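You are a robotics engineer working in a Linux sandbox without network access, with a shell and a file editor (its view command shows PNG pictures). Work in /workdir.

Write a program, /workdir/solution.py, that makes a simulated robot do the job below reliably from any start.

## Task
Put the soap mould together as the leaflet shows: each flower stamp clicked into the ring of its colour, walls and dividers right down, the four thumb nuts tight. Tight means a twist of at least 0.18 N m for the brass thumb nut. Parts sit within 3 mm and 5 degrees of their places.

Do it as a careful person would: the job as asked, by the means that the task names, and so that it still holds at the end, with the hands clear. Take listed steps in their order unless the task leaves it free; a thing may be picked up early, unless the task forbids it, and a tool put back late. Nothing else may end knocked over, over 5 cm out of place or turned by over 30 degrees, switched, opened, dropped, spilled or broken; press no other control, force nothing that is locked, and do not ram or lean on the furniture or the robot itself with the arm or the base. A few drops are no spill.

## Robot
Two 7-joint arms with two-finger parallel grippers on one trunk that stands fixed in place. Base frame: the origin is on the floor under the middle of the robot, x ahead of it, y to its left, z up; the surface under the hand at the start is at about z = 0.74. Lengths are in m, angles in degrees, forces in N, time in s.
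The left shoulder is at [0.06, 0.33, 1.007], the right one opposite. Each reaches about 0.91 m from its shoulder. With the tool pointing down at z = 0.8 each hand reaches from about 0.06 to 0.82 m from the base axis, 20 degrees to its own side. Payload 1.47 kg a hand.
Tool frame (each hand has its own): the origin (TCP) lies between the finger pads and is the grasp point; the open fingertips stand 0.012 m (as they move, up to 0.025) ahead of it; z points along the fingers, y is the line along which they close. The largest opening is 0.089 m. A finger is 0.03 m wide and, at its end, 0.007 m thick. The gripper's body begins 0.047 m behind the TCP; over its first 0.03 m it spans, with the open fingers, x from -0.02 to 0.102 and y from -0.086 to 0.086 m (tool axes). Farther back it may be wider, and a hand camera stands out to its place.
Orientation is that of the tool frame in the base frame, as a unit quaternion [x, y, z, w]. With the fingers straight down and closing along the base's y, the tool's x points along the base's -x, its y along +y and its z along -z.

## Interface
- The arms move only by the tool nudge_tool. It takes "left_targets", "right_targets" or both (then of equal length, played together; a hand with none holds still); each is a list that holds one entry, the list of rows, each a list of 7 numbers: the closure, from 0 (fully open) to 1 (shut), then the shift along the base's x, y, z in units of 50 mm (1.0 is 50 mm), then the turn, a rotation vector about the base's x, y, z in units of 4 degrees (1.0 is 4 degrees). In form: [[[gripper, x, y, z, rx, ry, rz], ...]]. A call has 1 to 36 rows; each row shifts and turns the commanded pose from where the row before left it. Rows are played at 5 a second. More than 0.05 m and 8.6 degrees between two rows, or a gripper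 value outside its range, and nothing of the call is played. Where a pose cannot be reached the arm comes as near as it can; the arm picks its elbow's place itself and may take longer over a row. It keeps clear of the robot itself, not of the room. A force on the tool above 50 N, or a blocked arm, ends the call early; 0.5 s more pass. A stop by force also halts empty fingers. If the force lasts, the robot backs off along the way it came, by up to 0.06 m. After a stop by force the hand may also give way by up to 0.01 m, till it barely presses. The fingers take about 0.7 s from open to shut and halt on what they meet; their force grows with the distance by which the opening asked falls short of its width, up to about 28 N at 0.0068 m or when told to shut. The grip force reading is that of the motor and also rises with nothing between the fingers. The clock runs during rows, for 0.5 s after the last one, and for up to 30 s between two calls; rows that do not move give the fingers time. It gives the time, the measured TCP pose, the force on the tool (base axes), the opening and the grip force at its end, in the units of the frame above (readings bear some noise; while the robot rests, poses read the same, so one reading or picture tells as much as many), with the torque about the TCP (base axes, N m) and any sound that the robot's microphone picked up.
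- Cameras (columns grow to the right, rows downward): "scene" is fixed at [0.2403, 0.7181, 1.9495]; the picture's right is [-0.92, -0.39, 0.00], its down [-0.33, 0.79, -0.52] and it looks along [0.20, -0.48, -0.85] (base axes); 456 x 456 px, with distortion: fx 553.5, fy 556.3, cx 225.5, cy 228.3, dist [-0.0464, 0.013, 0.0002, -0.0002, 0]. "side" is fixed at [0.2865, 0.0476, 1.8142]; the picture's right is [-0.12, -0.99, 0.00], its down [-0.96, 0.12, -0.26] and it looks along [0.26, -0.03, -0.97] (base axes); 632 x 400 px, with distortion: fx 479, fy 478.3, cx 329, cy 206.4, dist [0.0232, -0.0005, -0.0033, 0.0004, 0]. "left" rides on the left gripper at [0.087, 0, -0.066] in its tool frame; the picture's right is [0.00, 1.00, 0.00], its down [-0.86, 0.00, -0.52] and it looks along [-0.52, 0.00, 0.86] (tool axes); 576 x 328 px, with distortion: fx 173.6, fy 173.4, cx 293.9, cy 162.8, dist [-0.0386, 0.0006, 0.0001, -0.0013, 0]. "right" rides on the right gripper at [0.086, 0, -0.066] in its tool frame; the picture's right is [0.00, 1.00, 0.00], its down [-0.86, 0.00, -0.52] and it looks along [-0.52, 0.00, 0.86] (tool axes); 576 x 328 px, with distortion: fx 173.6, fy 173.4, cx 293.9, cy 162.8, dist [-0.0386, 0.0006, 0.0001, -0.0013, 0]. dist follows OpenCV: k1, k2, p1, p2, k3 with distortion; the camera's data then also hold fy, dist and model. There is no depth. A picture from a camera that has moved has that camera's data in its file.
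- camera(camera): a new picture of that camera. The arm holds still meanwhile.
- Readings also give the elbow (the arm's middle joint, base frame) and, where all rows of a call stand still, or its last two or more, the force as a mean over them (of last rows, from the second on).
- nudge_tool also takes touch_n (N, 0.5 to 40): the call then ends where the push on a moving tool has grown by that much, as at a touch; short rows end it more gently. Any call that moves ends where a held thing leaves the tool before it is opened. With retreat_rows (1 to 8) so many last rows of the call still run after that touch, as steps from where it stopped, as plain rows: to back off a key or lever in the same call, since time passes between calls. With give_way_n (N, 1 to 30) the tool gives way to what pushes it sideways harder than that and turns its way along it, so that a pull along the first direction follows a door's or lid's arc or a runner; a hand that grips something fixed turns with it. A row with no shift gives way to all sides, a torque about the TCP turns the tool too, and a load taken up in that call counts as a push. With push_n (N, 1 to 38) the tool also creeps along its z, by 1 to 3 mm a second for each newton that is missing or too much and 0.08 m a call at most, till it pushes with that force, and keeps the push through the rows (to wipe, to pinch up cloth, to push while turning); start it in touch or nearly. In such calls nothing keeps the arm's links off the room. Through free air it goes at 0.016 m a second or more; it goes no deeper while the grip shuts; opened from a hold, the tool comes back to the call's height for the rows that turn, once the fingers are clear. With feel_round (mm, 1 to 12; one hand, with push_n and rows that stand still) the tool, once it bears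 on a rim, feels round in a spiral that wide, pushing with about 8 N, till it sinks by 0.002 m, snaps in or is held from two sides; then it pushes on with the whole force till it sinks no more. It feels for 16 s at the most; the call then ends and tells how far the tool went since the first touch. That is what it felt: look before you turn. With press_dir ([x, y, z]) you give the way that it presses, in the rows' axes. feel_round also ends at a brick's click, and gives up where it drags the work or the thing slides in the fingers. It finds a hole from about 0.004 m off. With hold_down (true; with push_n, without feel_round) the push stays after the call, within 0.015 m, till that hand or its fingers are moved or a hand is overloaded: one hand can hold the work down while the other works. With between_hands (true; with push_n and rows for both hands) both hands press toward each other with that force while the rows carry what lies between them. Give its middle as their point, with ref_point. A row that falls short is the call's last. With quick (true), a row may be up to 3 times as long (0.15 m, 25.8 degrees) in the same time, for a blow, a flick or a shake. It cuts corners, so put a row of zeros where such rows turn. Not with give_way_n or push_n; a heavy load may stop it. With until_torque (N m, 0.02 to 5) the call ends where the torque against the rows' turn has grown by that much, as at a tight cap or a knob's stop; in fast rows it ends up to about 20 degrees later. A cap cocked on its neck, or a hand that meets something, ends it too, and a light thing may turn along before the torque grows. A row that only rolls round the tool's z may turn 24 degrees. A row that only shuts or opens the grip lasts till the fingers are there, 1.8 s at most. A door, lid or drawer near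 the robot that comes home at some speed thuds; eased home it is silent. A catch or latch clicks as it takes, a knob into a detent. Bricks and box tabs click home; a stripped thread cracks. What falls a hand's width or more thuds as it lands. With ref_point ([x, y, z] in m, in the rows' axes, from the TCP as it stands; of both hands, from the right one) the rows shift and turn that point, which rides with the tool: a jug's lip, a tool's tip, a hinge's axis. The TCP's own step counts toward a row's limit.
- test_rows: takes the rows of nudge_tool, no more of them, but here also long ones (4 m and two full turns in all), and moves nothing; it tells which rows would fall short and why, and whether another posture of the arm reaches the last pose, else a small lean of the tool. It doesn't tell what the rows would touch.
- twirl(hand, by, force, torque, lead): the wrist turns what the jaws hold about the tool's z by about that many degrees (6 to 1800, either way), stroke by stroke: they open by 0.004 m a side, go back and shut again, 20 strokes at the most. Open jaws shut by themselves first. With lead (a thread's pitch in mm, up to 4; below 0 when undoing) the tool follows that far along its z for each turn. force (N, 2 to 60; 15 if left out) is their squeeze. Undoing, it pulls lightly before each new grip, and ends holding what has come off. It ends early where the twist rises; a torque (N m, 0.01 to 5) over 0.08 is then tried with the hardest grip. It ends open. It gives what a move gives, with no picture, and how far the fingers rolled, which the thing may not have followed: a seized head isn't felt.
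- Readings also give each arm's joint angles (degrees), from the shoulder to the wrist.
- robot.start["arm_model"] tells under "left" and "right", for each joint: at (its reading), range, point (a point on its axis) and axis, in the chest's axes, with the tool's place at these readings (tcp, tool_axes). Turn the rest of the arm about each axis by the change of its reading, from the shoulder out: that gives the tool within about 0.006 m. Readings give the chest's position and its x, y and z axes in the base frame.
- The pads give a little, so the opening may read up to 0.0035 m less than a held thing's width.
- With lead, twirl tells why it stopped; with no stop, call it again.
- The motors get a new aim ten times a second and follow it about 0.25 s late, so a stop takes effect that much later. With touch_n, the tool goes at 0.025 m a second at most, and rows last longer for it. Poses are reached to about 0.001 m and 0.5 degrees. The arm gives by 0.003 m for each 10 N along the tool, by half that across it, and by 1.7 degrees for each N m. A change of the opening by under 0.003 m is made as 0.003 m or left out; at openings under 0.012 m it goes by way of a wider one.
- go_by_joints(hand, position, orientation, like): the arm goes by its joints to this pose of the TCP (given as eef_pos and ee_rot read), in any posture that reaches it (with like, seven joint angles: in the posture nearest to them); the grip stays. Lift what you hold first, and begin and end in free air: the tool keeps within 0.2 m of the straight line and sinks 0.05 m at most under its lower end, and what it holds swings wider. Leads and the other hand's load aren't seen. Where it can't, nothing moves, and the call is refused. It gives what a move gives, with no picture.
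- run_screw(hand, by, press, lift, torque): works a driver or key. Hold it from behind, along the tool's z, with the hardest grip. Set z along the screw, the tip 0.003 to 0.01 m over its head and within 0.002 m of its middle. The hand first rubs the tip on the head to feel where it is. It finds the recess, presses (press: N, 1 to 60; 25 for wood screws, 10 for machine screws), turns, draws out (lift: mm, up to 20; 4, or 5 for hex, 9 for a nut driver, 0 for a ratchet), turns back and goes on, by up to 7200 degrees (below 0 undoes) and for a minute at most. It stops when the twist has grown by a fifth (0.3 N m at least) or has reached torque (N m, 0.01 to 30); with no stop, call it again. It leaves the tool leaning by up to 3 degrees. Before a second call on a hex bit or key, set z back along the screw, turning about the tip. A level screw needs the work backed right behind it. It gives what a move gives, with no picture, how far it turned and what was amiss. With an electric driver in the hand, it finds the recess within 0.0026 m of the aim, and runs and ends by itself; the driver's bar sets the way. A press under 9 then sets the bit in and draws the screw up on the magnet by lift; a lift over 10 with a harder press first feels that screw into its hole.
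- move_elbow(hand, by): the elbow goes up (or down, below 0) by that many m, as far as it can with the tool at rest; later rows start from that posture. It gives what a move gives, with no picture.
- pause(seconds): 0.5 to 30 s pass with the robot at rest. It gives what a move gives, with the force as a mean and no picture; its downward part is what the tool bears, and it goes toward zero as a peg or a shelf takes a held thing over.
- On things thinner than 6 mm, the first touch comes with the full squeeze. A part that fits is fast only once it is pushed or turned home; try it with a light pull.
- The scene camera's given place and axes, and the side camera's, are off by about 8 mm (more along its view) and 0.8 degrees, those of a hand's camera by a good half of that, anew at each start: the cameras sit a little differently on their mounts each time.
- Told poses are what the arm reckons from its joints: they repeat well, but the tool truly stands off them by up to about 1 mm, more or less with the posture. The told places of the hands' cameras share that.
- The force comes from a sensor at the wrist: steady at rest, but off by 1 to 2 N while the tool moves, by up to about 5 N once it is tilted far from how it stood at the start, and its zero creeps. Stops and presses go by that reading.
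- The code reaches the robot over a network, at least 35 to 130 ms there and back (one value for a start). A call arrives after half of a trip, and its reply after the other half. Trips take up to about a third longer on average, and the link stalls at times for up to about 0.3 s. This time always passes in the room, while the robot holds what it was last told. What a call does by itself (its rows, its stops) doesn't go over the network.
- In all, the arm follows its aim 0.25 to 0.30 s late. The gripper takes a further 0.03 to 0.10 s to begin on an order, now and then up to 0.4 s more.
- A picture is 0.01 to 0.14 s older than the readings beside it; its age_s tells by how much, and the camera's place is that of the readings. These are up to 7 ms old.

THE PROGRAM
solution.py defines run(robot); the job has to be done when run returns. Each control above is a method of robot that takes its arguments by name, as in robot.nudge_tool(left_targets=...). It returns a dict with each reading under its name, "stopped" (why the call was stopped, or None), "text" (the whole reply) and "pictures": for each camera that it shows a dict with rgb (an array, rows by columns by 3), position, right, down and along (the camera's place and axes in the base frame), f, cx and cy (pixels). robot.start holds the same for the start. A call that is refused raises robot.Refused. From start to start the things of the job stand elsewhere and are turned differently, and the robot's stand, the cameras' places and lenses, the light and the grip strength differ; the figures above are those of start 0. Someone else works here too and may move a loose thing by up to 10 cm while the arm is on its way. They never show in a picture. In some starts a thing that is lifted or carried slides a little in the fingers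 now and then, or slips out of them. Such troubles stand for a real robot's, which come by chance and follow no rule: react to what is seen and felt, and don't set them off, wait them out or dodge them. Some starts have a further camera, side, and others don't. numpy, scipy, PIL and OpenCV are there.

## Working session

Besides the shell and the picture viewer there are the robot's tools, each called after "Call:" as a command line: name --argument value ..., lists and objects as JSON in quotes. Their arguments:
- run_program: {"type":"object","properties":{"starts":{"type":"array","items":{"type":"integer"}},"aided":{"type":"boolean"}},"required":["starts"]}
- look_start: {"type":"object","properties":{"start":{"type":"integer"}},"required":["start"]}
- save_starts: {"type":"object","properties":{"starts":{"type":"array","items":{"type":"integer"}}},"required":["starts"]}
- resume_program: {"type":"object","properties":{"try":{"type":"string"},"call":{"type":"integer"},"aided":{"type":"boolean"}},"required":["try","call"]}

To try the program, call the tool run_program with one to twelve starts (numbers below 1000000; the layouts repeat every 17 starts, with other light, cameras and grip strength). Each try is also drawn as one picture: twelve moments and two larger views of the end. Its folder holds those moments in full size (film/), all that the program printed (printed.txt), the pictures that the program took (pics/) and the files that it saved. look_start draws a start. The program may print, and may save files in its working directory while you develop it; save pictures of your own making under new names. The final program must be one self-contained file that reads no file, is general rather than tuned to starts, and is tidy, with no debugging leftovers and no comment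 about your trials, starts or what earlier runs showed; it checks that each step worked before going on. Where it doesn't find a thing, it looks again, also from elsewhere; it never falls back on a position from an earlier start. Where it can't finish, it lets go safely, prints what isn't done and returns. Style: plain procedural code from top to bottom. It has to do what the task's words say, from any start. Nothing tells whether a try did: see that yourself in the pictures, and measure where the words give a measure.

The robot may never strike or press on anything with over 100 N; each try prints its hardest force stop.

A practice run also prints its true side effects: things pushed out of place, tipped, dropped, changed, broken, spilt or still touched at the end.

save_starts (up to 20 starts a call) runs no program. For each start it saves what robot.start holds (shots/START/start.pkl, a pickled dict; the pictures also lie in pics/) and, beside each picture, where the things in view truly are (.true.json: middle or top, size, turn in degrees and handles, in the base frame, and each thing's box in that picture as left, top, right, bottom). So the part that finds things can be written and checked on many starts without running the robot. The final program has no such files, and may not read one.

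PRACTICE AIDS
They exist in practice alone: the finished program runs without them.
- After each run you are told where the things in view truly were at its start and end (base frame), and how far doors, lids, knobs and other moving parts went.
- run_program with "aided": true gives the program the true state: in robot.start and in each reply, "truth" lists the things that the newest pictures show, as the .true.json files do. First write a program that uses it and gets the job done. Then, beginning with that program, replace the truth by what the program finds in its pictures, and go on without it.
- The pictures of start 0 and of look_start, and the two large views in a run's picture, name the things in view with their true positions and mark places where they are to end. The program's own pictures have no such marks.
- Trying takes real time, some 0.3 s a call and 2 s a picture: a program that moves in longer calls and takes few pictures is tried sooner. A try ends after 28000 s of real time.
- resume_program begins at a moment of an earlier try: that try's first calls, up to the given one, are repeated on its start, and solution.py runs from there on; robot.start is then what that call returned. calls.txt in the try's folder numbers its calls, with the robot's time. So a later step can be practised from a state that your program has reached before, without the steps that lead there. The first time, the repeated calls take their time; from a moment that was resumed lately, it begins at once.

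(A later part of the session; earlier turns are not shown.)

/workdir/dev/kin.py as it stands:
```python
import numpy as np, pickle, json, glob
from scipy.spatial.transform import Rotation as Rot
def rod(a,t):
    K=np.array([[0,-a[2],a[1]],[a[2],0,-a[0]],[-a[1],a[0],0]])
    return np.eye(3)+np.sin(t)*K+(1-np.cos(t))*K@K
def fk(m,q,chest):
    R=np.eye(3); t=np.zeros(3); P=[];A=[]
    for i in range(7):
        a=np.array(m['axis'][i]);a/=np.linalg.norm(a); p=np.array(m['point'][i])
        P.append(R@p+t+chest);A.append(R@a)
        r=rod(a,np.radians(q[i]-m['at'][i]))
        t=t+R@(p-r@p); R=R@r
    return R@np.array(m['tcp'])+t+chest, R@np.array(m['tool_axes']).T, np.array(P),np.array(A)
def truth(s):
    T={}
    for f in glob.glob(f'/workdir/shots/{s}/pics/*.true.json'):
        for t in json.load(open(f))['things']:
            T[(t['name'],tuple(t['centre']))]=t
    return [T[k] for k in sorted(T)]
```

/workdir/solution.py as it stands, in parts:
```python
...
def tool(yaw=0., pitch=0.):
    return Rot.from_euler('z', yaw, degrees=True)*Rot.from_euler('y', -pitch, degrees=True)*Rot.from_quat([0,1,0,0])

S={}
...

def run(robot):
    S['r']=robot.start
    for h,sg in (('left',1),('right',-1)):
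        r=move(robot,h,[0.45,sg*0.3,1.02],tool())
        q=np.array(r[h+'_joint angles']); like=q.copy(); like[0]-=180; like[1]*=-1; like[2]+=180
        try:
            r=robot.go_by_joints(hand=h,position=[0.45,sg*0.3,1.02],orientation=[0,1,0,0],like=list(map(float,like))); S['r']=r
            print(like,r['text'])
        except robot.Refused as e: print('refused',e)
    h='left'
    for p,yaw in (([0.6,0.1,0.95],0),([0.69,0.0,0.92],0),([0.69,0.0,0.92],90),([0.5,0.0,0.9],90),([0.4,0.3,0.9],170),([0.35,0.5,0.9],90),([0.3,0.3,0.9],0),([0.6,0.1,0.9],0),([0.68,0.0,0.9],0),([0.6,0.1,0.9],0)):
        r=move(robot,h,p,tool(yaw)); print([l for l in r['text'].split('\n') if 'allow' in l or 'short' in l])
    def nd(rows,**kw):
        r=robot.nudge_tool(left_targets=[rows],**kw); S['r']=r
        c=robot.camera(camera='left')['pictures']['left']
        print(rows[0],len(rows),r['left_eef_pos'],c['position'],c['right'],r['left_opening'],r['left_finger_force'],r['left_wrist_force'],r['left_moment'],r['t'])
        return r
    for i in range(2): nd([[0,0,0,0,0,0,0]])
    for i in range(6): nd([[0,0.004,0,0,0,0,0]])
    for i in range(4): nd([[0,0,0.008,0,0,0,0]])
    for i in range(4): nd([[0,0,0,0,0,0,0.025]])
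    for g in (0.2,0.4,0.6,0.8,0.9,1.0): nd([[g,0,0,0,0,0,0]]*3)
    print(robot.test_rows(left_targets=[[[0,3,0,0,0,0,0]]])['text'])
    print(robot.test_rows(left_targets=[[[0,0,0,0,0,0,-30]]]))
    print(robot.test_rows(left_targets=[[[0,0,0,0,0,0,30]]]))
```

Call:
run_program --starts '[0]'

```text
start 0: the program ran to its end; ended at 58 s after 61 calls; force stops 0; side effects: none; picture: runs/005_start0/film.png
truly, at the start (base frame, m): soap mould board middle [0.649, 0.034, 0.783], turned -1.0 degrees; long side wall middle [0.445, 0.236, 0.762], turned -87.0 degrees; blue end wall middle [0.702, -0.185, 0.762], turned 5.0 degrees; wooden clamp bar middle [0.755, -0.262, 0.746], turned -82.0 degrees; long side wall middle [0.553, 0.318, 0.762], turned -78.0 degrees; blue end wall middle [0.73, -0.14, 0.762], turned 9.0 degrees; wooden clamp bar middle [0.705, -0.359, 0.746], turned -83.0 degrees; long divider with two notches middle [0.662, 0.31, 0.77], turned -81.0 degrees; cross divider with one notch middle [0.72, 0.319, 0.77], turned -81.0 degrees; cross divider with one notch middle [0.777, 0.328, 0.77], turned -81.0 degrees; orange flower stamp middle [0.461, -0.087, 0.747], turned 115.0 degrees; orange flower stamp middle [0.615, -0.238, 0.747], turned -93.0 degrees; purple flower stamp middle [0.458, -0.215, 0.747], turned -57.0 degrees; purple flower stamp middle [0.604, -0.141, 0.747], turned -11.0 degrees; green flower stamp middle [0.451, -0.303, 0.747], turned -80.0 degrees; green flower stamp middle [0.537, -0.216, 0.747], turned -100.0 degrees
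truly, at the end (base frame, m): soap mould board middle [0.649, 0.034, 0.783], turned -1.0 degrees; long side wall middle [0.445, 0.236, 0.762], turned -87.0 degrees; blue end wall middle [0.702, -0.185, 0.762], turned 5.0 degrees; wooden clamp bar middle [0.755, -0.262, 0.746], turned -82.0 degrees; long side wall middle [0.553, 0.318, 0.762], turned -78.0 degrees; blue end wall middle [0.73, -0.14, 0.762], turned 9.0 degrees; wooden clamp bar middle [0.705, -0.359, 0.746], turned -83.0 degrees; long divider with two notches middle [0.662, 0.31, 0.77], turned -81.0 degrees; cross divider with one notch middle [0.72, 0.319, 0.77], turned -81.0 degrees; cross divider with one notch middle [0.777, 0.328, 0.77], turned -81.0 degrees; orange flower stamp middle [0.461, -0.087, 0.747], turned 115.0 degrees; orange flower stamp middle [0.615, -0.238, 0.747], turned -93.0 degrees; purple flower stamp middle [0.458, -0.215, 0.747], turned -57.0 degrees; purple flower stamp middle [0.604, -0.141, 0.747], turned -11.0 degrees; green flower stamp middle [0.451, -0.303, 0.747], turned -80.0 degrees; green flower stamp middle [0.537, -0.216, 0.747], turned -100.0 degrees
, 0.1009, 0.8996] [0.5164 0.1    0.9657] [-5.0e-04  1.0e+00  2.9e-03] 0.0887 0.1 [0.0, -0.3, 0.4] [0.05, 0.01, 0.01] 45.3
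[0, 0, 0.008, 0, 0, 0, 0] 1 [0.6015, 0.1019, 0.8999] [0.516  0.1009 0.9658] [-5.e-04  1.e+00  3.e-03] 0.0887 0.0 [0.0, -0.3, 0.2] [0.06, 0.03, 0.0] 46.1
[0, 0, 0, 0, 0, 0, 0.025] 1 [0.6015, 0.1018, 0.8999] [0.5159 0.1008 0.9658] [-4.e-04  1.e+00  3.e-03] 0.0887 0.0 [0.0, -0.3, 0.3] [0.06, 0.02, 0.0] 47.0
[0, 0, 0, 0, 0, 0, 0.025] 1 [0.6015, 0.1018, 0.8999] [0.5159 0.1008 0.9658] [-4.e-04  1.e+00  3.e-03] 0.0887 0.1 [0.0, -0.2, 0.4] [0.03, 0.02, 0.0] 47.8
[0, 0, 0, 0, 0, 0, 0.025] 1 [0.6015, 0.1018, 0.8999] [0.516  0.1008 0.9658] [-4.e-04  1.e+00  3.e-03] 0.0887 0.0 [0.0, -0.3, 0.1] [0.05, 0.02, 0.0] 48.6
[0, 0, 0, 0, 0, 0, 0.025] 1 [0.6015, 0.1018, 0.8999] [0.516  0.1008 0.9658] [-4.e-04  1.e+00  3.e-03] 0.0887 0.0 [0.0, -0.3, 0.3] [0.05, 0.01, 0.0] 49.5
[0.2, 0, 0, 0, 0, 0, 0] 3 [0.6015, 0.1018, 0.8999] [0.516  0.1008 0.9658] [-4.e-04  1.e+00  3.e-03] 0.0707 0.0 [0.2, -0.3, 0.3] [0.05, 0.04, 0.01] 50.9
[0.4, 0, 0, 0, 0, 0, 0] 3 [0.6015, 0.1018, 0.8999] [0.5159 0.1008 0.9658] [-4.e-04  1.e+00  3.e-03] 0.0527 0.1 [0.0, -0.3, 0.5] [0.06, 0.02, 0.01] 52.4
[0.6, 0, 0, 0, 0, 0, 0] 3 [0.6015, 0.1018, 0.8999] [0.5159 0.1008 0.9658] [-4.e-04  1.e+00  3.e-03] 0.036 0.0 [0.1, -0.5, 0.2] [0.08, 0.02, 0.0] 53.8
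[0.8, 0, 0, 0, 0, 0, 0] 3 [0.6015, 0.1018, 0.8999] [0.5159 0.1008 0.9658] [-4.e-04  1.e+00  3.e-03] 0.018 0.2 [0.0, -0.3, 0.3] [0.06, 0.01, 0.0] 55.3
[0.9, 0, 0, 0, 0, 0, 0] 3 [0.6015, 0.1018, 0.8999] [0.516  0.1008 0.9658] [-4.e-04  1.e+00  3.e-03] 0.0082 0.0 [0.0, -0.5, 0.2] [0.08, 0.01, 0.0] 56.7
[1.0, 0, 0, 0, 0, 0, 0] 3 [0.6015, 0.1018, 0.8999] [0.516  0.1008 0.9658] [-4.e-04  1.e+00  3.e-03] 0.0 22.4 [0.1, -0.3, 0.2] [0.05, 0.02, 0.01] 58.1
left hand would fall short: row 1 (row 1: the arm is stretched; short by 0.02 m and 0.0 degrees; no clear posture reaches the last pose from here; it does with the tool turned by [0.0, -30.0, 0.0] degrees about the base axes)
{'stopped': None, 'text': 'left hand would fall short: row 1 (row 1: joint 7 at its end (1 is at the shoulder); short by 0.0 m and 62.0 degrees; another posture of the arm reaches the last pose)', 'left hand would fall short': 'row 1 (row 1: joint 7 at its end (1 is at the shoulder); short by 0.0 m and 62.0 degrees; another posture of the arm reaches the last pose)', 'pictures': {}}
{'stopped': None, 'text': 'every row is in reach', 'every row is in reach': '', 'pictures': {}}
```

```bash
cd /workdir && cat runs/005*/printed.txt | cut -c1-330 | head -75
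```

```text
left [0.45 0.3  1.02] [0.4499, 0.3009, 1.0202] [0. 0. 0.] None 1.2 [] 0.65 [82.9, -43.2, -59.2, 122.8, -36.2, 84.2, -143.6]
[ -97.1   43.2  120.8  122.8  -36.2   84.2 -143.6] t: 5.5
left_eef_pos: [0.45, 0.3003, 1.02]
left_ee_rot: [-0.001, 1.0, 0.0, 0.0]
left_wrist_force: [0.5, -0.7, 0.2]
left_moment: [0.1, 0.07, 0.01]
left_opening: 0.0887
left_finger_force: 0.1
left_joint angles: [-95.0, 45.5, 120.3, 122.6, -38.2, 85.8, -141.6]
left_elbow: [0.0889, 0.5239, 1.2309]
right_eef_pos: [0.4645, -0.2181, 1.023]
right_ee_rot: [-0.002, 1.0, -0.004, 0.0]
right_wrist_force: [0.2, 0.0, 0.1]
right_moment: [-0.01, 0.02, 0.0]
right_opening: 0.0887
right_finger_force: 0.1
right_joint angles: [94.5, -32.9, -63.7, 117.9, -30.0, 79.9, -139.3]
right_elbow: [0.118, -0.465, 1.2659]
chest position: [-0.0001, -0.0, 1.0072]
chest axes: [[1.0, 0.0001, -0.0001], [-0.0001, 1.0, 0.0001], [0.0001, -0.0001, 1.0]]
right [ 0.45 -0.3   1.02] [0.4496, -0.3004, 1.0199] [0.11 0.11 0.  ] None 6.9 [] 0.93 [81.9, -42.0, -58.9, 122.9, -35.1, 83.5, -144.5]
[ -98.1   42.   121.1  122.9  -35.1   83.5 -144.5] t: 11.4
left_eef_pos: [0.45, 0.3002, 1.0201]
left_ee_rot: [-0.001, 1.0, 0.0, 0.0]
left_wrist_force: [0.2, -0.4, 0.1]
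left_moment: [0.07, 0.02, 0.0]
left_opening: 0.0887
left_finger_force: 0.0
left_joint angles: [-94.9, 45.5, 120.4, 122.6, -38.2, 85.8, -141.6]
left_elbow: [0.0889, 0.5239, 1.2309]
right_eef_pos: [0.4494, -0.3006, 1.0203]
right_ee_rot: [0.0, 1.0, 0.002, -0.001]
right_wrist_force: [0.1, 0.0, -0.2]
right_moment: [0.0, 0.02, -0.01]
right_opening: 0.0887
right_finger_force: 0.0
right_joint angles: [-95.7, 44.8, 120.4, 122.6, -37.3, 85.3, -142.5]
right_elbow: [0.0859, -0.5208, 1.2339]
chest position: [-0.0001, -0.0, 1.0072]
chest axes: [[1.0, -0.0001, 0.0], [0.0001, 1.0, 0.0], [0.0, 0.0, 1.0]]
left [0.6  0.1  0.95] [0.6, 0.1, 0.9505] [0.11 0.   0.11] None 13.6 [] 1.27 [-25.1, 43.5, 69.6, 86.4, -41.2, 78.8, -132.5]
["left joints allow a turn about the tool's z of: [50.0, -330.0]"]
left [0.69 0.   0.92] [0.6851, 0.0063, 0.9223] [-0.23 -0.11 -0.46] None 15.8 [] 1.17 [18.5, 69.6, 52.6, 21.8, -48.4, 96.3, -144.7]
['left hand out of reach, approached as far as the arm can: row 4 (row 4: the arm is stretched; short by 0.007 m and 0.0 degrees)', "left joints allow a turn about the tool's z of: [30.0, -320.0]"]
left [0.69 0.   0.92] [0.6856, 0.0028, 0.9202] [ -0.08  -0.42 -52.55] None 18.5 [] 2.51 [21.6, 69.5, 39.4, 18.9, -36.7, 95.1, -109.1]
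['left hand out of reach, approached as far as the arm can: row 6 (row 6: the arm is stretched; short by 0.002 m and 8.0 degrees)', "left joints allow a turn about the tool's z of: [70.0, -290.0]"]
left [0.5 0.  0.9] [0.5, 0.0003, 0.8999] [-0.08 -0.24 -0.16] None 20.9 [] 1.35 [-3.0, 25.5, 46.0, 103.6, -21.1, 59.6, -39.1]
["left joints allow a turn about the tool's z of: [160.0, -230.0]"]
left [0.4 0.3 0.9] [0.3997, 0.2995, 0.8999] [-0.45  0.15  0.13] None 23.9 [] 1.49 [-27.8, -23.2, 31.8, 148.1, 15.7, 53.1, -17.6]
["left joints allow a turn about the tool's z of: [170.0, -230.0]"]
left [0.35 0.5  0.9 ] [0.3496, 0.5002, 0.9002] [-0.16  0.    0.  ] None 26.9 [] 1.69 [-27.4, -21.1, -3.0, 149.6, -1.3, 51.5, -119.5]
["left joints allow a turn about the tool's z of: [60.0, -340.0]"]
left [0.3 0.3 0.9] [0.3006, 0.2993, 0.8994] [ 0.11 -0.11  0.  ] None 30.0 [] 1.65 [12.5, -44.8, -5.1, 165.0, -4.3, 59.6, -169.1]
["left joints allow a turn about the tool's z of: [70.0, -360.0]"]
left [0.6 0.1 0.9] [0.6005, 0.1, 0.9011] [-0.23  0.    0.11] None 32.8 [] 1.58 [24.7, 25.7, -2.1, 93.6, 1.3, 60.5, -157.7]
["left joints allow a turn about the tool's z of: [20.0, -360.0]"]
left [0.68 0.   0.9 ] [0.6801, 0.0006, 0.8995] [-0.23  0.    0.11] None 34.5 [] 0.9 [27.9, 57.5, 0.0, 40.9, 0.2, 81.4, -152.0]
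["left joints allow a turn about the tool's z of: [30.0, -340.0]"]
left [0.6 0.1 0.9] [0.5998, 0.1001, 0.8999] [ 0.11 -0.23  0.11] None 36.1 [] 0.89 [23.0, 25.7, 0.1, 93.9, -0.3, 60.3, -156.6]
["left joints allow a turn about the tool's z of: [20.0, -360.0]"]
[0, 0, 0, 0, 0, 0, 0] 1 [0.6, 0.1, 0.8995] [0.5146 0.0991 0.9657] [-6.0e-04  1.0e+00  3.1e-03] 0.0887 0.1 [0.4, -0.2, 0.3] [0.03, 0.05, 0.0] 36.9
[0, 0, 0, 0, 0, 0, 0] 1 [0.6, 0.1, 0.8995] [0.5146 0.0991 0.9657] [-6.e-04  1.e+00  3.e-03] 0.0887 0.1 [0.5, 0.2, 0.5] [-0.02, 0.07, 0.0] 37.7
[0, 0.004, 0, 0, 0, 0, 0] 1 [0.6, 0.1, 0.8995] [0.5146 0.0991 0.9657] [-6.e-04  1.e+00  3.e-03] 0.0887 0.1 [0.5, 0.1, 0.5] [-0.01, 0.07, 0.0] 38.5
[0, 0.004, 0, 0, 0, 0, 0] 1 [0.6, 0.1, 0.8995] [0.5146 0.0991 0.9657] [-6.e-04  1.e+00  3.e-03] 0.0887 0.0 [0.6, 0.2, 0.5] [-0.02, 0.09, 0.0] 39.4
[0, 0.004, 0, 0, 0, 0, 0] 1 [0.601, 0.1007, 0.8996] [0.5157 0.0997 0.9656] [-0.001  1.     0.003] 0.0887 0.0 [0.2, 0.1, 0.5] [-0.02, 0.04, 0.01] 40.2
[0, 0.004, 0, 0, 0, 0, 0] 1 [0.6009, 0.1006, 0.8996] [0.5156 0.0996 0.9656] [-9.0e-04  1.0e+00  3.1e-03] 0.0887 0.0 [0.0, 0.1, 0.4] [-0.02, 0.0, 0.01] 41.0
[0, 0.004, 0, 0, 0, 0, 0] 1 [0.6013, 0.0994, 0.8996] [0.5157 0.0987 0.9658] [-6.0e-04  1.0e+00  3.4e-03] 0.0887 0.0 [0.2, -0.2, 0.6] [0.03, 0.04, 0.01] 41.9
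[0, 0.004, 0, 0, 0, 0, 0] 1 [0.6013, 0.0995, 0.8996] [0.5157 0.0988 0.9658] [-7.0e-04  1.0e+00  3.4e-03] 0.0887 0.1 [0.2, -0.2, 0.4] [0.02, 0.04, 0.0] 42.7
[0, 0, 0.008, 0, 0, 0, 0] 1 [0.6013, 0.0995, 0.8996] [0.5157 0.0988 0.9658] [-7.0e-04  1.0e+00  3.4e-03] 0.0887 0.2 [0.0, -0.2, 0.6] [0.04, 0.0, 0.01] 43.6
[0, 0, 0.008, 0, 0, 0, 0] 1 [0.6022, 0.101, 0.8996] [0.5165 0.1001 0.9657] [-6.0e-04  1.0e+00  2.9e-03] 0.0887 0.0 [0.1, -0.2, 0.3] [0.03, 0.02, 0.01] 44.4
[0, 0, 0.008, 0, 0, 0, 0] 1 [0.6021, 0.1009, 0.8996] [0.5164 0.1    0.9657] [-5.0e-04  1.0e+00  2.9e-03] 0.0887 0.1 [0.0, -0.3, 0.4] [0.05, 0.01, 0.01] 45.3
[0, 0, 0.008, 0, 0, 0, 0] 1 [0.6015, 0.1019, 0.8999] [0.516  0.1009 0.9658] [-5.e-04  1.e+00  3.e-03] 0.0887 0.0 [0.0, -0.3, 0.2] [0.06, 0.03, 0.0] 46.1
[0, 0, 0, 0, 0, 0, 0.025] 1 [0.6015, 0.1018, 0.8999] [0.5159 0.1008 0.9658] [-4.e-04  1.e+00  3.e-03] 0.0887 0.0 [0.0, -0.3, 0.3] [0.06, 0.02, 0.0] 47.0
[0, 0, 0, 0, 0, 0, 0.025] 1 [0.6015, 0.1018, 0.8999] [0.5159 0.1008 0.9658] [-4.e-04  1.e+00  3.e-03] 0.0887 0.1 [0.0, -0.2, 0.4] [0.03, 0.02, 0.0] 47.8
[0, 0, 0, 0, 0, 0, 0.025] 1 [0.6015, 0.1018, 0.8999] [0.516  0.1008 0.9658] [-4.e-04  1.e+00  3.e-03] 0.0887 0.0 [0.0, -0.3, 0.1] [0.05, 0.02, 0.0] 48.6
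```

```bash
cd /workdir && python3 - <<'E'
s=open('solution.py').read()
i=s.index("def run(robot)")
s=s[:i]+'''def run(robot):
    S['r']=robot.start
    h='left'
    r=robot.go_by_joints(hand=h,position=[0.55,0.15,0.95],orientation=[0,1,0,0],like=[20,20,0,100,0,60,-160]); S['r']=r
    print(r['left_joint angles'],r['t'])
    cmd=np.array([0.55,0.15,0.95,0,0,0.])
    def nd(d,n=1,z=0,**kw):
        d=np.array(d,float); cmd[:3]+=d[:3]/1000*n; cmd[3:]+=d[3:]*n
        r=robot.nudge_tool(left_targets=[[[0,*map(float,d[:3]/50),*map(float,d[3:]/4)]]*n+[[0]*7]*z],**kw); S['r']=r
        c=robot.camera(camera='left')['pictures']['left']
        Rc=np.array([c['right'],c['down'],c['along']]).T
        a=np.arctan2(0.5169,0.856); Rt=np.array([[0,1,0],[-np.cos(a),0,-np.sin(a)],[-np.sin(a),0,np.cos(a)]]).T
        w=(Rot.from_matrix(Rc@Rt.T)*tool().inv()).as_rotvec(degrees=True)
        print(d,n,np.round((r['left_eef_pos']-cmd[:3])*1000,1),np.round(w-cmd[3:],2),r['left_joint angles'])
        return r
    nd([0]*6)
    for i in range(8): nd([0,0,0,0,0,0.15])
    for i in range(8): nd([0,0,0,0,0,-0.15])
    for i in range(3):
        nd([0,0,0,0,0,3]); nd([0,0,0,0,0,-2.8])
    for i in range(6): nd([0,0.3,0,0,0,0])
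    for i in range(6): nd([0,-0.3,0,0,0,0])
    for i in range(3):
        nd([5,5,5,0,0,0]); nd([-5,-4.7,-5,0,0,0])
    for i in range(3):
        nd([25,25,25,0,0,0]); nd([-25,-24.7,-25,0,0,0])
    for i in range(6): nd([0,0,-2,0,0,0])
    for i in range(4): nd([0,0,-1,0,0,0],3,touch_n=5)
'''
open('solution.py','w').write(s)
E
```

```text
(no output)
```

Call:
run_program --starts '[0]' --aided true

```text
start 0: the program ran to its end; ended at 55 s after 115 calls; force stops 0; side effects: none; picture: runs/006_start0/film.png
truly, at the start (base frame, m): soap mould board middle [0.649, 0.034, 0.783], turned -1.0 degrees; long side wall middle [0.445, 0.236, 0.762], turned -87.0 degrees; blue end wall middle [0.702, -0.185, 0.762], turned 5.0 degrees; wooden clamp bar middle [0.755, -0.262, 0.746], turned -82.0 degrees; long side wall middle [0.553, 0.318, 0.762], turned -78.0 degrees; blue end wall middle [0.73, -0.14, 0.762], turned 9.0 degrees; wooden clamp bar middle [0.705, -0.359, 0.746], turned -83.0 degrees; long divider with two notches middle [0.662, 0.31, 0.77], turned -81.0 degrees; cross divider with one notch middle [0.72, 0.319, 0.77], turned -81.0 degrees; cross divider with one notch middle [0.777, 0.328, 0.77], turned -81.0 degrees; orange flower stamp middle [0.461, -0.087, 0.747], turned 115.0 degrees; orange flower stamp middle [0.615, -0.238, 0.747], turned -93.0 degrees; purple flower stamp middle [0.458, -0.215, 0.747], turned -57.0 degrees; purple flower stamp middle [0.604, -0.141, 0.747], turned -11.0 degrees; green flower stamp middle [0.451, -0.303, 0.747], turned -80.0 degrees; green flower stamp middle [0.537, -0.216, 0.747], turned -100.0 degrees
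truly, at the end (base frame, m): soap mould board middle [0.649, 0.034, 0.783], turned -1.0 degrees; long side wall middle [0.445, 0.236, 0.762], turned -87.0 degrees; blue end wall middle [0.702, -0.185, 0.762], turned 5.0 degrees; wooden clamp bar middle [0.755, -0.262, 0.746], turned -82.0 degrees; long side wall middle [0.553, 0.318, 0.762], turned -78.0 degrees; blue end wall middle [0.73, -0.14, 0.762], turned 9.0 degrees; wooden clamp bar middle [0.705, -0.359, 0.746], turned -83.0 degrees; long divider with two notches middle [0.662, 0.31, 0.77], turned -81.0 degrees; cross divider with one notch middle [0.72, 0.319, 0.77], turned -81.0 degrees; cross divider with one notch middle [0.777, 0.328, 0.77], turned -81.0 degrees; orange flower stamp middle [0.461, -0.087, 0.747], turned 115.0 degrees; orange flower stamp middle [0.615, -0.238, 0.747], turned -93.0 degrees; purple flower stamp middle [0.458, -0.215, 0.747], turned -57.0 degrees; purple flower stamp middle [0.604, -0.141, 0.747], turned -11.0 degrees; green flower stamp middle [0.451, -0.303, 0.747], turned -80.0 degrees; green flower stamp middle [0.537, -0.216, 0.747], turned -100.0 degrees
08 -0.12  0.09] [15.2, 10.8, 5.4, 106.6, -1.1, 62.5, -158.3]
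[5. 5. 5. 0. 0. 0.] 1 [-0.3  0.3  0.1] [-0.09 -0.11  0.1 ] [14.7, 11.0, 5.1, 105.4, -1.0, 63.5, -159.1]
[-5.  -4.7 -5.   0.   0.   0. ] 1 [0.3 0.3 0.3] [-0.06 -0.15  0.1 ] [15.1, 10.7, 5.4, 106.7, -1.1, 62.6, -158.4]
[5. 5. 5. 0. 0. 0.] 1 [ 0.3  0.  -0.8] [-0.09 -0.11  0.12] [14.6, 11.1, 5.2, 105.4, -1.0, 63.5, -159.1]
[-5.  -4.7 -5.   0.   0.   0. ] 1 [0.1 0.4 0.2] [-0.06 -0.14  0.12] [15.0, 10.6, 5.5, 106.7, -1.1, 62.5, -158.4]
[5. 5. 5. 0. 0. 0.] 1 [-0.2  0.5 -0.3] [-0.09 -0.07  0.12] [14.5, 10.9, 5.2, 105.6, -1.0, 63.5, -159.1]
[-5.  -4.7 -5.   0.   0.   0. ] 1 [-0.1  0.1  0.3] [-0.06 -0.18  0.09] [14.9, 10.6, 5.5, 106.8, -1.1, 62.5, -158.4]
[25. 25. 25.  0.  0.  0.] 1 [0.1 0.4 0.1] [-0.1  -0.12  0.15] [12.8, 12.6, 4.3, 99.9, -0.9, 67.4, -161.9]
[-25.  -24.7 -25.    0.    0.    0. ] 1 [-0.3 -0.6  0.3] [-0.07 -0.15  0.07] [14.7, 10.6, 5.8, 106.8, -1.2, 62.6, -158.4]
[25. 25. 25.  0.  0.  0.] 1 [0.5 0.3 0.4] [-0.12 -0.14  0.13] [12.5, 12.7, 4.5, 99.8, -1.0, 67.4, -162.0]
[-25.  -24.7 -25.    0.    0.    0. ] 1 [ 0.   0.4 -0.1] [-0.06 -0.16  0.08] [14.4, 10.6, 6.0, 106.9, -1.2, 62.5, -158.4]
[25. 25. 25.  0.  0.  0.] 1 [ 0.1 -0.1 -0.5] [-0.1  -0.1   0.11] [12.3, 12.7, 4.8, 100.0, -1.0, 67.3, -161.9]
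[-25.  -24.7 -25.    0.    0.    0. ] 1 [ 0.3 -1.   0. ] [-0.08 -0.12  0.1 ] [14.3, 10.7, 6.3, 106.8, -1.2, 62.5, -158.3]
[ 0.  0. -2.  0.  0.  0.] 1 [-0.1  0.4 -0.1] [-0.1  -0.13  0.11] [14.2, 10.7, 6.2, 107.2, -1.2, 62.2, -158.4]
[ 0.  0. -2.  0.  0.  0.] 1 [-0.2  0.3  0.6] [-0.09 -0.12  0.1 ] [14.2, 10.7, 6.2, 107.3, -1.3, 62.0, -158.4]
[ 0.  0. -2.  0.  0.  0.] 1 [-0.4  0.2  0.1] [-0.07 -0.13  0.11] [14.2, 10.8, 6.2, 107.5, -1.3, 61.7, -158.4]
[ 0.  0. -2.  0.  0.  0.] 1 [-0.3  0.2  0.3] [-0.06 -0.12  0.11] [14.1, 10.9, 6.2, 107.7, -1.3, 61.3, -158.4]
[ 0.  0. -2.  0.  0.  0.] 1 [-0.4  0.3  0.4] [-0.07 -0.13  0.1 ] [14.1, 11.0, 6.2, 107.9, -1.3, 61.0, -158.3]
[ 0.  0. -2.  0.  0.  0.] 1 [-0.2  0.1  0. ] [-0.08 -0.12  0.11] [14.1, 11.2, 6.3, 108.1, -1.3, 60.7, -158.3]
[ 0.  0. -1.  0.  0.  0.] 3 [ 0.   0.1 -0.1] [-0.05 -0.12  0.12] [14.1, 11.4, 6.3, 108.4, -1.4, 60.2, -158.3]
[ 0.  0. -1.  0.  0.  0.] 3 [ 0.4  0.1 -0.4] [-0.06 -0.13  0.1 ] [14.1, 11.6, 6.3, 108.6, -1.4, 59.8, -158.3]
[ 0.  0. -1.  0.  0.  0.] 3 [0.5 0.2 0.8] [-0.07 -0.13  0.1 ] [14.1, 11.8, 6.3, 108.8, -1.4, 59.5, -158.3]
[ 0.  0. -1.  0.  0.  0.] 3 [ 0.3  0.1 -0.1] [-0.06 -0.12  0.11] [14.1, 12.0, 6.3, 109.1, -1.5, 58.9, -158.2]
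```

```bash
cd /workdir && cat runs/006*/printed.txt | sed 's/  */ /g' | head -42
```

```text
[15.2, 10.9, 5.3, 106.5, -1.0, 62.6, -159.1] 2.3
[0. 0. 0. 0. 0. 0.] 1 [ 0.5 0.1 -0.2] [-0.05 -0.13 -0.06] [15.4, 10.8, 5.1, 106.6, -1.0, 62.5, -159.1]
[0. 0. 0. 0. 0. 0.15] 1 [ 0.5 0.1 -0.1] [-0.05 -0.14 -0.21] [15.4, 10.8, 5.1, 106.6, -1.0, 62.5, -159.1]
[0. 0. 0. 0. 0. 0.15] 1 [ 0.5 0.1 -0.1] [-0.05 -0.14 -0.36] [15.4, 10.8, 5.1, 106.6, -1.0, 62.5, -159.1]
[0. 0. 0. 0. 0. 0.15] 1 [ 0.5 0.1 -0.1] [-0.06 -0.12 0. ] [15.4, 10.8, 5.1, 106.6, -1.0, 62.5, -158.6]
[0. 0. 0. 0. 0. 0.15] 1 [ 0.5 0.1 -0.1] [-0.06 -0.12 -0.15] [15.4, 10.8, 5.1, 106.6, -1.0, 62.5, -158.6]
[0. 0. 0. 0. 0. 0.15] 1 [ 0.5 0. -0.1] [-0.06 -0.12 -0.3 ] [15.4, 10.8, 5.1, 106.6, -1.0, 62.5, -158.6]
[0. 0. 0. 0. 0. 0.15] 1 [ 0.5 0. -0.1] [-0.06 -0.13 0.07] [15.4, 10.8, 5.1, 106.6, -1.0, 62.5, -158.1]
[0. 0. 0. 0. 0. 0.15] 1 [ 0.5 0. -0.1] [-0.06 -0.13 -0.11] [15.4, 10.8, 5.1, 106.6, -1.0, 62.5, -158.1]
[0. 0. 0. 0. 0. 0.15] 1 [ 0.5 0. -0.1] [-0.06 -0.13 -0.26] [15.4, 10.8, 5.1, 106.6, -1.0, 62.5, -158.1]
[ 0. 0. 0. 0. 0. -0.15] 1 [ 0.5 0.1 -0.1] [-0.06 -0.13 -0.11] [15.4, 10.8, 5.1, 106.6, -1.0, 62.5, -158.1]
[ 0. 0. 0. 0. 0. -0.15] 1 [ 0.5 0. -0.1] [-0.06 -0.13 0.04] [15.4, 10.8, 5.1, 106.6, -1.0, 62.5, -158.1]
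[ 0. 0. 0. 0. 0. -0.15] 1 [ 0.5 0. -0.1] [-0.06 -0.13 0.19] [15.4, 10.8, 5.1, 106.6, -1.0, 62.5, -158.1]
[ 0. 0. 0. 0. 0. -0.15] 1 [ 0.5 0. -0.1] [-0.07 -0.14 -0.18] [15.4, 10.8, 5.1, 106.6, -1.0, 62.5, -158.6]
[ 0. 0. 0. 0. 0. -0.15] 1 [ 0.5 0.1 -0.1] [-0.07 -0.14 -0.01] [15.4, 10.8, 5.1, 106.6, -1.0, 62.5, -158.6]
[ 0. 0. 0. 0. 0. -0.15] 1 [ 0.5 0. -0.1] [-0.07 -0.14 0.14] [15.4, 10.8, 5.1, 106.6, -1.0, 62.5, -158.6]
[ 0. 0. 0. 0. 0. -0.15] 1 [ 0.5 0. -0.1] [-0.07 -0.14 -0.2 ] [15.3, 10.8, 5.2, 106.6, -1.0, 62.5, -159.1]
[ 0. 0. 0. 0. 0. -0.15] 1 [ 0.5 0. -0.1] [-0.07 -0.14 -0.05] [15.3, 10.8, 5.2, 106.6, -1.0, 62.5, -159.1]
[0. 0. 0. 0. 0. 3.] 1 [ 0.5 0.1 -0.2] [-0.07 -0.14 -0.03] [15.5, 10.8, 5.0, 106.6, -1.0, 62.5, -156.1]
[ 0. 0. 0. 0. 0. -2.8] 1 [ 0.5 -0.1 -0.1] [-0.08 -0.13 -0.05] [15.3, 10.8, 5.2, 106.6, -1.1, 62.5, -158.9]
[0. 0. 0. 0. 0. 3.] 1 [ 0.5 0. -0.2] [-0.07 -0.14 -0.02] [15.5, 10.8, 5.0, 106.6, -1.0, 62.5, -155.9]
[ 0. 0. 0. 0. 0. -2.8] 1 [ 0.5 -0.1 -0.1] [-0.07 -0.14 -0.02] [15.2, 10.8, 5.3, 106.6, -1.1, 62.5, -158.6]
[0. 0. 0. 0. 0. 3.] 1 [ 0.5 0. -0.2] [-0.08 -0.15 0.05] [15.4, 10.8, 5.1, 106.6, -1.0, 62.5, -155.6]
[ 0. 0. 0. 0. 0. -2.8] 1 [ 0.5 -0.1 -0.1] [-0.06 -0.13 0.06] [15.2, 10.8, 5.4, 106.6, -1.1, 62.5, -158.4]
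[0. 0.3 0. 0. 0. 0. ] 1 [ 0.5 -0.4 -0.2] [-0.06 -0.13 0.1 ] [15.2, 10.8, 5.3, 106.6, -1.1, 62.5, -158.3]
[0. 0.3 0. 0. 0. 0. ] 1 [ 0. 0.3 -0.3] [-0.09 -0.13 0.11] [15.1, 10.7, 5.3, 106.8, -1.0, 62.5, -158.4]
[0. 0.3 0. 0. 0. 0. ] 1 [ 0. -0.1 -0.4] [-0.08 -0.12 0.1 ] [15.1, 10.7, 5.3, 106.8, -1.0, 62.5, -158.4]
[0. 0.3 0. 0. 0. 0. ] 1 [ 0. -0.4 -0.4] [-0.08 -0.12 0.1 ] [15.1, 10.7, 5.3, 106.8, -1.0, 62.5, -158.4]
[0. 0.3 0. 0. 0. 0. ] 1 [-0.2 0.3 0.1] [-0.09 -0.15 0.08] [15.1, 10.5, 5.3, 107.0, -1.0, 62.5, -158.5]
[0. 0.3 0. 0. 0. 0. ] 1 [-0.2 -0.1 0.1] [-0.09 -0.14 0.08] [15.1, 10.5, 5.3, 106.9, -1.0, 62.5, -158.5]
[ 0. -0.3 0. 0. 0. 0. ] 1 [-0.2 0.2 0.1] [-0.08 -0.14 0.08] [15.1, 10.5, 5.3, 106.9, -1.0, 62.5, -158.5]
[ 0. -0.3 0. 0. 0. 0. ] 1 [-0.2 0.5 0.1] [-0.08 -0.14 0.08] [15.1, 10.5, 5.3, 106.9, -1.0, 62.5, -158.5]
[ 0. -0.3 0. 0. 0. 0. ] 1 [-0.2 -0.3 -0.5] [-0.09 -0.12 0.1 ] [15.1, 10.7, 5.3, 106.8, -1.1, 62.5, -158.4]
[ 0. -0.3 0. 0. 0. 0. ] 1 [-0.2 0.1 -0.4] [-0.1 -0.13 0.1 ] [15.1, 10.7, 5.3, 106.8, -1.1, 62.5, -158.4]
[ 0. -0.3 0. 0. 0. 0. ] 1 [-0.2 0.4 -0.4] [-0.1 -0.13 0.1 ] [15.1, 10.7, 5.3, 106.8, -1.1, 62.5, -158.4]
[ 0. -0.3 0. 0. 0. 0. ] 1 [ 0.4 -0.3 -0.3] [-0.08 -0.12 0.09] [15.2, 10.8, 5.4, 106.6, -1.1, 62.5, -158.3]
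[5. 5. 5. 0. 0. 0.] 1 [-0.3 0.3 0.1] [-0.09 -0.11 0.1 ] [14.7, 11.0, 5.1, 105.4, -1.0, 63.5, -159.1]
[-5. -4.7 -5. 0. 0. 0. ] 1 [0.3 0.3 0.3] [-0.06 -0.15 0.1 ] [15.1, 10.7, 5.4, 106.7, -1.1, 62.6, -158.4]
[5. 5. 5. 0. 0. 0.] 1 [ 0.3 0. -0.8] [-0.09 -0.11 0.12] [14.6, 11.1, 5.2, 105.4, -1.0, 63.5, -159.1]
[-5. -4.7 -5. 0. 0. 0. ] 1 [0.1 0.4 0.2] [-0.06 -0.14 0.12] [15.0, 10.6, 5.5, 106.7, -1.1, 62.5, -158.4]
[5. 5. 5. 0. 0. 0.] 1 [-0.2 0.5 -0.3] [-0.09 -0.07 0.12] [14.5, 10.9, 5.2, 105.6, -1.0, 63.5, -159.1]
[-5. -4.7 -5. 0. 0. 0. ] 1 [-0.1 0.1 0.3] [-0.06 -0.18 0.09] [14.9, 10.6, 5.5, 106.8, -1.1, 62.5, -158.4]
```

```bash
cd /workdir && python3 -c "
import sys; sys.path.insert(0,'dev')
from kin import *
for t in truth(12): print(t['name'],t['centre'],t['yaw'])
" && cat > solution.py <<'E'
import numpy as np, time, pickle
from scipy.spatial.transform import Rotation as Rot
SH={'left':np.array([.06,.33]),'right':np.array([.06,-.33])}
def tool(yaw=0., pitch=0.):
    return Rot.from_euler('z', yaw, degrees=True)*Rot.from_euler('y', -pitch, degrees=True)*Rot.from_quat([0,1,0,0])
S={}; LOG=[]
def az(h,p): return np.degrees(np.arctan2(p[1]-SH[h][1],p[0]-SH[h][0]))
def move(robot, h, pos, yaw, pitch=0, grip=0.):
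    r=S['r']
    p0=np.array(r[h+'_eef_pos']); R0=Rot.from_quat(r[h+'_ee_rot']); m=R0.as_matrix()
    y0=np.degrees(np.arctan2(-m[0,1],m[1,1])); pt0=np.degrees(np.arcsin(-m[2,0]))
    j7=r[h+'_joint angles'][6]; rel0=180+(j7 if h=='left' else -j7)
    y0u=az(h,p0)+rel0+((y0-az(h,p0)-rel0+180)%360-180)
    y1=az(h,pos)+(yaw-az(h,pos))%360
    d=np.array(pos)-p0
    n=int(max(1,np.ceil(np.linalg.norm(d)/.04),np.ceil(np.hypot(y1-y0u,pitch-pt0)/8)))
    Rs=[R0]+[tool(y0u+(y1-y0u)*i/n,pt0+(pitch-pt0)*i/n) for i in range(1,n+1)]
    rows=[[grip,*(d/n/0.05),*((b*a.inv()).as_rotvec(degrees=True)/4)] for a,b in zip(Rs,Rs[1:])]+[[grip,0,0,0,0,0,0]]*2
    for i in range(0,len(rows),36):
        r=robot.nudge_tool(**{h+'_targets':[[list(map(float,x)) for x in rows[i:i+36]]]})
    S['r']=r
    print(h,np.round(pos,3),yaw,np.round((r[h+'_eef_pos']-np.array(pos))*1000,1),np.round((Rot.from_quat(r[h+'_ee_rot'])*Rs[-1].inv()).as_rotvec(degrees=True),1),r['stopped'],r[h+'_joint angles'])
    return r
def shot(robot,hand,tag):
    r=robot.camera(camera=hand); LOG.append((tag,hand,{k:v for k,v in r.items()})); return r
def view(robot,h,c,z,yaw,back,tag,pitch=0):
    u=np.array([np.cos(np.radians(yaw)),np.sin(np.radians(yaw))])
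    move(robot,h,[*(np.array(c[:2])+u*back),z],yaw,pitch); shot(robot,h,tag)
def run(robot):
    S['r']=robot.start
    T={}
    for t in robot.start['truth']: T.setdefault(t['name'].split()[0]+t['name'].split()[1],[]).append(t)
    for h,sg in (('left',1),('right',-1)):
        y=sg*30; R=tool(y)
        S['r']=robot.go_by_joints(hand=h,position=[0.45,sg*0.33,1.02],orientation=list(map(float,R.as_quat())),like=[0,0,0,110,0,70,-150])
    b=T['soapmould'][0]['centre']
    for h,sg in (('left',1),('right',-1)):
        for yaw,z,back,pt in ((10,.95,.04,0),(20,.88,0.0,0),(20,.88,0.06,0),(60,.88,.03,0),(110,.88,.03,0),(110,.93,.03,15),(160,.88,.03,0),(200,.88,0,0),(200,.88,.06,0),(200,.94,.04,-20),(250,.88,.03,0),(290,.88,.03,0)):
            view(robot,h,b,z,sg*yaw,back,'board',pt)
        move(robot,h,[.45,sg*.33,1.0],sg*180)
    for h,names in (('left',('longside','longdivider','crossdivider')),('right',('blueend','woodenclamp'))):
        for nme in names:
            t=min(T[nme],key=lambda t:t['centre'][0]); c=np.array(t['centre']); a=t['yaw']+(90 if 'wood' in nme else 0)
            u=np.array([np.cos(np.radians(a)),np.sin(np.radians(a)),0]); L=max(t['size'])
            z=0.80 if 'wood' in nme else 0.835
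            for da in (80,170,260,350):
                for k in ((-.33,0,.33) if da in(80,260) else (0,)):
                    view(robot,h,c+u*L*k,z+(0.02 if da in(170,350) else 0),a+da,0.03,nme)
        move(robot,h,[.45,.33 if h=='left' else -.33,1.0],180)
    h='right'
    for c in ([.40,0.0],[.42,-.13]):
        for yaw in (-60,-150,-240): view(robot,h,c,.80,yaw,.03,'small')
    pickle.dump(LOG,open('log.pkl','wb'))
E
```

```text
blue end wall [0.586, -0.279, 0.762] 9.0
blue end wall [0.664, -0.211, 0.762] 10.0
cross divider with one notch [0.62, 0.278, 0.77] -66.0
cross divider with one notch [0.673, 0.301, 0.77] -66.0
green flower stamp [0.347, -0.329, 0.747] -94.0
green flower stamp [0.441, -0.206, 0.747] -25.0
long divider with two notches [0.567, 0.255, 0.77] -66.0
long side wall [0.338, 0.233, 0.762] -93.0
long side wall [0.396, 0.293, 0.762] 90.0
orange flower stamp [0.364, -0.163, 0.747] -98.0
orange flower stamp [0.426, -0.359, 0.747] -84.0
purple flower stamp [0.363, -0.238, 0.747] -104.0
purple flower stamp [0.539, -0.218, 0.747] -66.0
soap mould board [0.603, -0.024, 0.783] 20.0
wooden clamp bar [0.587, -0.423, 0.746] -89.0
wooden clamp bar [0.59, -0.341, 0.746] -93.0
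```

```bash
cd /workdir && python3 - <<'E'
s=open('solution.py').read()
s=s.replace("for c in ([.40,0.0],[.42,-.13]):","move(robot,h,[.36,-.045,.95],-60)\n    for c in ([.36,-.045],[.39,-.2]):")
s=s.replace("    pickle.dump(","""    move(robot,h,[.39,-.2,.95],-180)
    move(robot,'left',[.45,.25,1.0],270)
    move(robot,'left',[.45,.03,1.03],270,60)
    for yaw in (-90,-180):
        for g in (0,.3,.6,.85,1):
            move(robot,h,[.45,-.10,.93],yaw,0,g); shot(robot,'left','gripper'); shot(robot,'right','fingers')
    pickle.dump(""")
open('solution.py','w').write(s)
E
```

```text
(no output)
```

Call:
run_program --starts '[12]' --aided true

```text
start 12: the program ran to its end; ended at 262 s after 182 calls; force stops 0; side effects: none; picture: runs/007_start12/film.png
truly, at the start (base frame, m): soap mould board middle [0.603, -0.024, 0.783], turned 20.0 degrees; long side wall middle [0.396, 0.293, 0.762], turned 90.0 degrees; blue end wall middle [0.664, -0.211, 0.762], turned 10.0 degrees; wooden clamp bar middle [0.59, -0.341, 0.746], turned -93.0 degrees; long side wall middle [0.338, 0.233, 0.762], turned -93.0 degrees; blue end wall middle [0.586, -0.279, 0.762], turned 9.0 degrees; wooden clamp bar middle [0.587, -0.423, 0.746], turned -89.0 degrees; long divider with two notches middle [0.567, 0.255, 0.77], turned -66.0 degrees; cross divider with one notch middle [0.62, 0.278, 0.77], turned -66.0 degrees; cross divider with one notch middle [0.673, 0.301, 0.77], turned -66.0 degrees; orange flower stamp middle [0.364, -0.163, 0.747], turned -98.0 degrees; orange flower stamp middle [0.426, -0.359, 0.747], turned -84.0 degrees; purple flower stamp middle [0.363, -0.238, 0.747], turned -104.0 degrees; purple flower stamp middle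 [0.539, -0.218, 0.747], turned -66.0 degrees; green flower stamp middle [0.347, -0.329, 0.747], turned -94.0 degrees; green flower stamp middle [0.441, -0.206, 0.747], turned -25.0 degrees
truly, at the end (base frame, m): soap mould board middle [0.603, -0.024, 0.783], turned 20.0 degrees; long side wall middle [0.396, 0.293, 0.762], turned 90.0 degrees; blue end wall middle [0.664, -0.211, 0.762], turned 10.0 degrees; wooden clamp bar middle [0.59, -0.341, 0.746], turned -93.0 degrees; long side wall middle [0.338, 0.233, 0.762], turned -93.0 degrees; blue end wall middle [0.586, -0.279, 0.762], turned 9.0 degrees; wooden clamp bar middle [0.587, -0.423, 0.746], turned -89.0 degrees; long divider with two notches middle [0.567, 0.255, 0.77], turned -66.0 degrees; cross divider with one notch middle [0.62, 0.278, 0.77], turned -66.0 degrees; cross divider with one notch middle [0.673, 0.301, 0.77], turned -66.0 degrees; orange flower stamp middle [0.364, -0.163, 0.747], turned -98.0 degrees; orange flower stamp middle [0.426, -0.359, 0.747], turned -84.0 degrees; purple flower stamp middle [0.363, -0.238, 0.747], turned -104.0 degrees; purple flower stamp middle [0.539, -0.218, 0.747], turned -66.0 degrees; green flower stamp middle [0.347, -0.329, 0.747], turned -94.0 degrees; green flower stamp middle [0.441, -0.206, 0.747], turned -25.0 degrees
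] 351.0 [-0.3 -0.6  0.5] [0.2 0.1 0.1] None [41.3, 50.9, -65.2, 100.8, 51.7, 64.1, 147.5]
right [ 0.45 -0.33  1.  ] 180 [0.3 0.6 0.3] [0.  0.2 0. ] None [125.4, 25.2, -132.8, 127.4, 19.2, 71.5, -16.7]
right [ 0.36  -0.045  0.95 ] -60 [0.7 0.3 1.2] [-0.  -0.  -0.1] None [155.2, 21.9, -117.4, 129.0, 21.8, 63.2, -94.1]
right [ 0.375 -0.071  0.8  ] -60 [ 0.3 -0.5 -0.2] [ 0.1  0.2 -0. ] None [107.9, 16.0, -67.1, 140.5, 26.0, 36.1, -99.9]
right [ 0.334 -0.06   0.8  ] -150 [0.7 1.4 0.1] [ 0.  -0.1  0.3] None [131.1, 31.6, -84.0, 142.8, 47.9, 44.5, -20.4]
right [ 0.345 -0.019  0.8  ] -240 [ 0.2 -0.8 -0.4] [-0.  -0.  -0.3] None [127.5, 50.8, -83.2, 133.5, 62.7, 59.8, 64.1]
right [ 0.405 -0.226  0.8  ] -60 [-0.5 -0.5  0.1] [-0.1 -0.1  0.3] None [121.7, 8.0, -102.9, 151.0, 14.8, 31.6, -114.4]
right [ 0.364 -0.215  0.8  ] -150 [ 0.3  0.8 -0.3] [-0.1 -0.   0.3] None [127.5, 30.9, -100.5, 154.7, 48.0, 42.6, -44.2]
right [ 0.375 -0.174  0.8  ] -240 [ 0.5 -1.2 -0.6] [-0.1 -0.2 -0.3] None [121.6, 49.0, -92.4, 147.7, 63.4, 57.2, 41.3]
right [ 0.39 -0.2   0.95] -180 [0.  0.1 0.6] [-0.2  0.2 -0.2] None [134.4, 42.4, -123.1, 138.3, 36.2, 72.4, -9.4]
left [0.45 0.25 1.  ] 270 [-0.4 -0.2 -0.1] [0.3 0.3 0.2] None [110.5, 44.0, -117.2, 124.0, 38.2, 82.2, 68.7]
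left [0.45 0.03 1.03] 270 [ 0.4 -0.1  0.9] [0.  0.1 0.3] None [123.6, 23.6, -115.5, 131.2, 85.1, 80.7, 62.6]
right [ 0.45 -0.1   0.93] -90 [-0.6 -0.1 -0.5] [0.2 0.4 0.2] None [130.3, 4.2, -101.0, 124.2, 5.5, 57.0, -64.0]
right [ 0.45 -0.1   0.93] -90 [ 0.1 -0.1  0.6] [-0.1 -0.2  0.2] None [130.4, 5.2, -101.1, 124.2, 5.8, 56.8, -64.1]
right [ 0.45 -0.1   0.93] -90 [-0.3  0.  -0.4] [-0.1 -0.2  0.2] None [130.3, 4.9, -100.9, 124.3, 5.6, 56.6, -63.9]
right [ 0.45 -0.1   0.93] -90 [0.1 0.  0.5] [ 0.1  0.2 -0.3] None [129.7, 4.2, -100.4, 123.9, 5.1, 57.1, -63.2]
right [ 0.45 -0.1   0.93] -90 [ 0.1  0.1 -0.6] [0.1 0.2 0.2] None [129.6, 3.9, -100.2, 124.1, 4.9, 56.9, -63.5]
right [ 0.45 -0.1   0.93] -180 [0.2 0.2 0.8] [-0.1  0.2  0.1] None [118.1, 24.3, -94.6, 122.6, 27.4, 62.6, 9.4]
right [ 0.45 -0.1   0.93] -180 [ 0.2  0.1 -0.3] [-0.1  0.2  0.1] None [118.0, 24.2, -94.4, 122.7, 27.5, 62.4, 9.4]
right [ 0.45 -0.1   0.93] -180 [-0.1 -0.8 -0.3] [ 0.2 -0.5 -0.3] None [119.5, 24.5, -95.9, 123.6, 27.9, 61.6, 9.5]
right [ 0.45 -0.1   0.93] -180 [0.2 0.2 0.9] [-0.1  0.2  0.2] None [118.1, 24.2, -94.6, 122.6, 27.4, 62.5, 9.4]
right [ 0.45 -0.1   0.93] -180 [-0.7  0.5 -0.2] [-0.1  0.2  0.1] None [118.4, 24.2, -94.7, 122.8, 27.5, 62.4, 9.5]
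```

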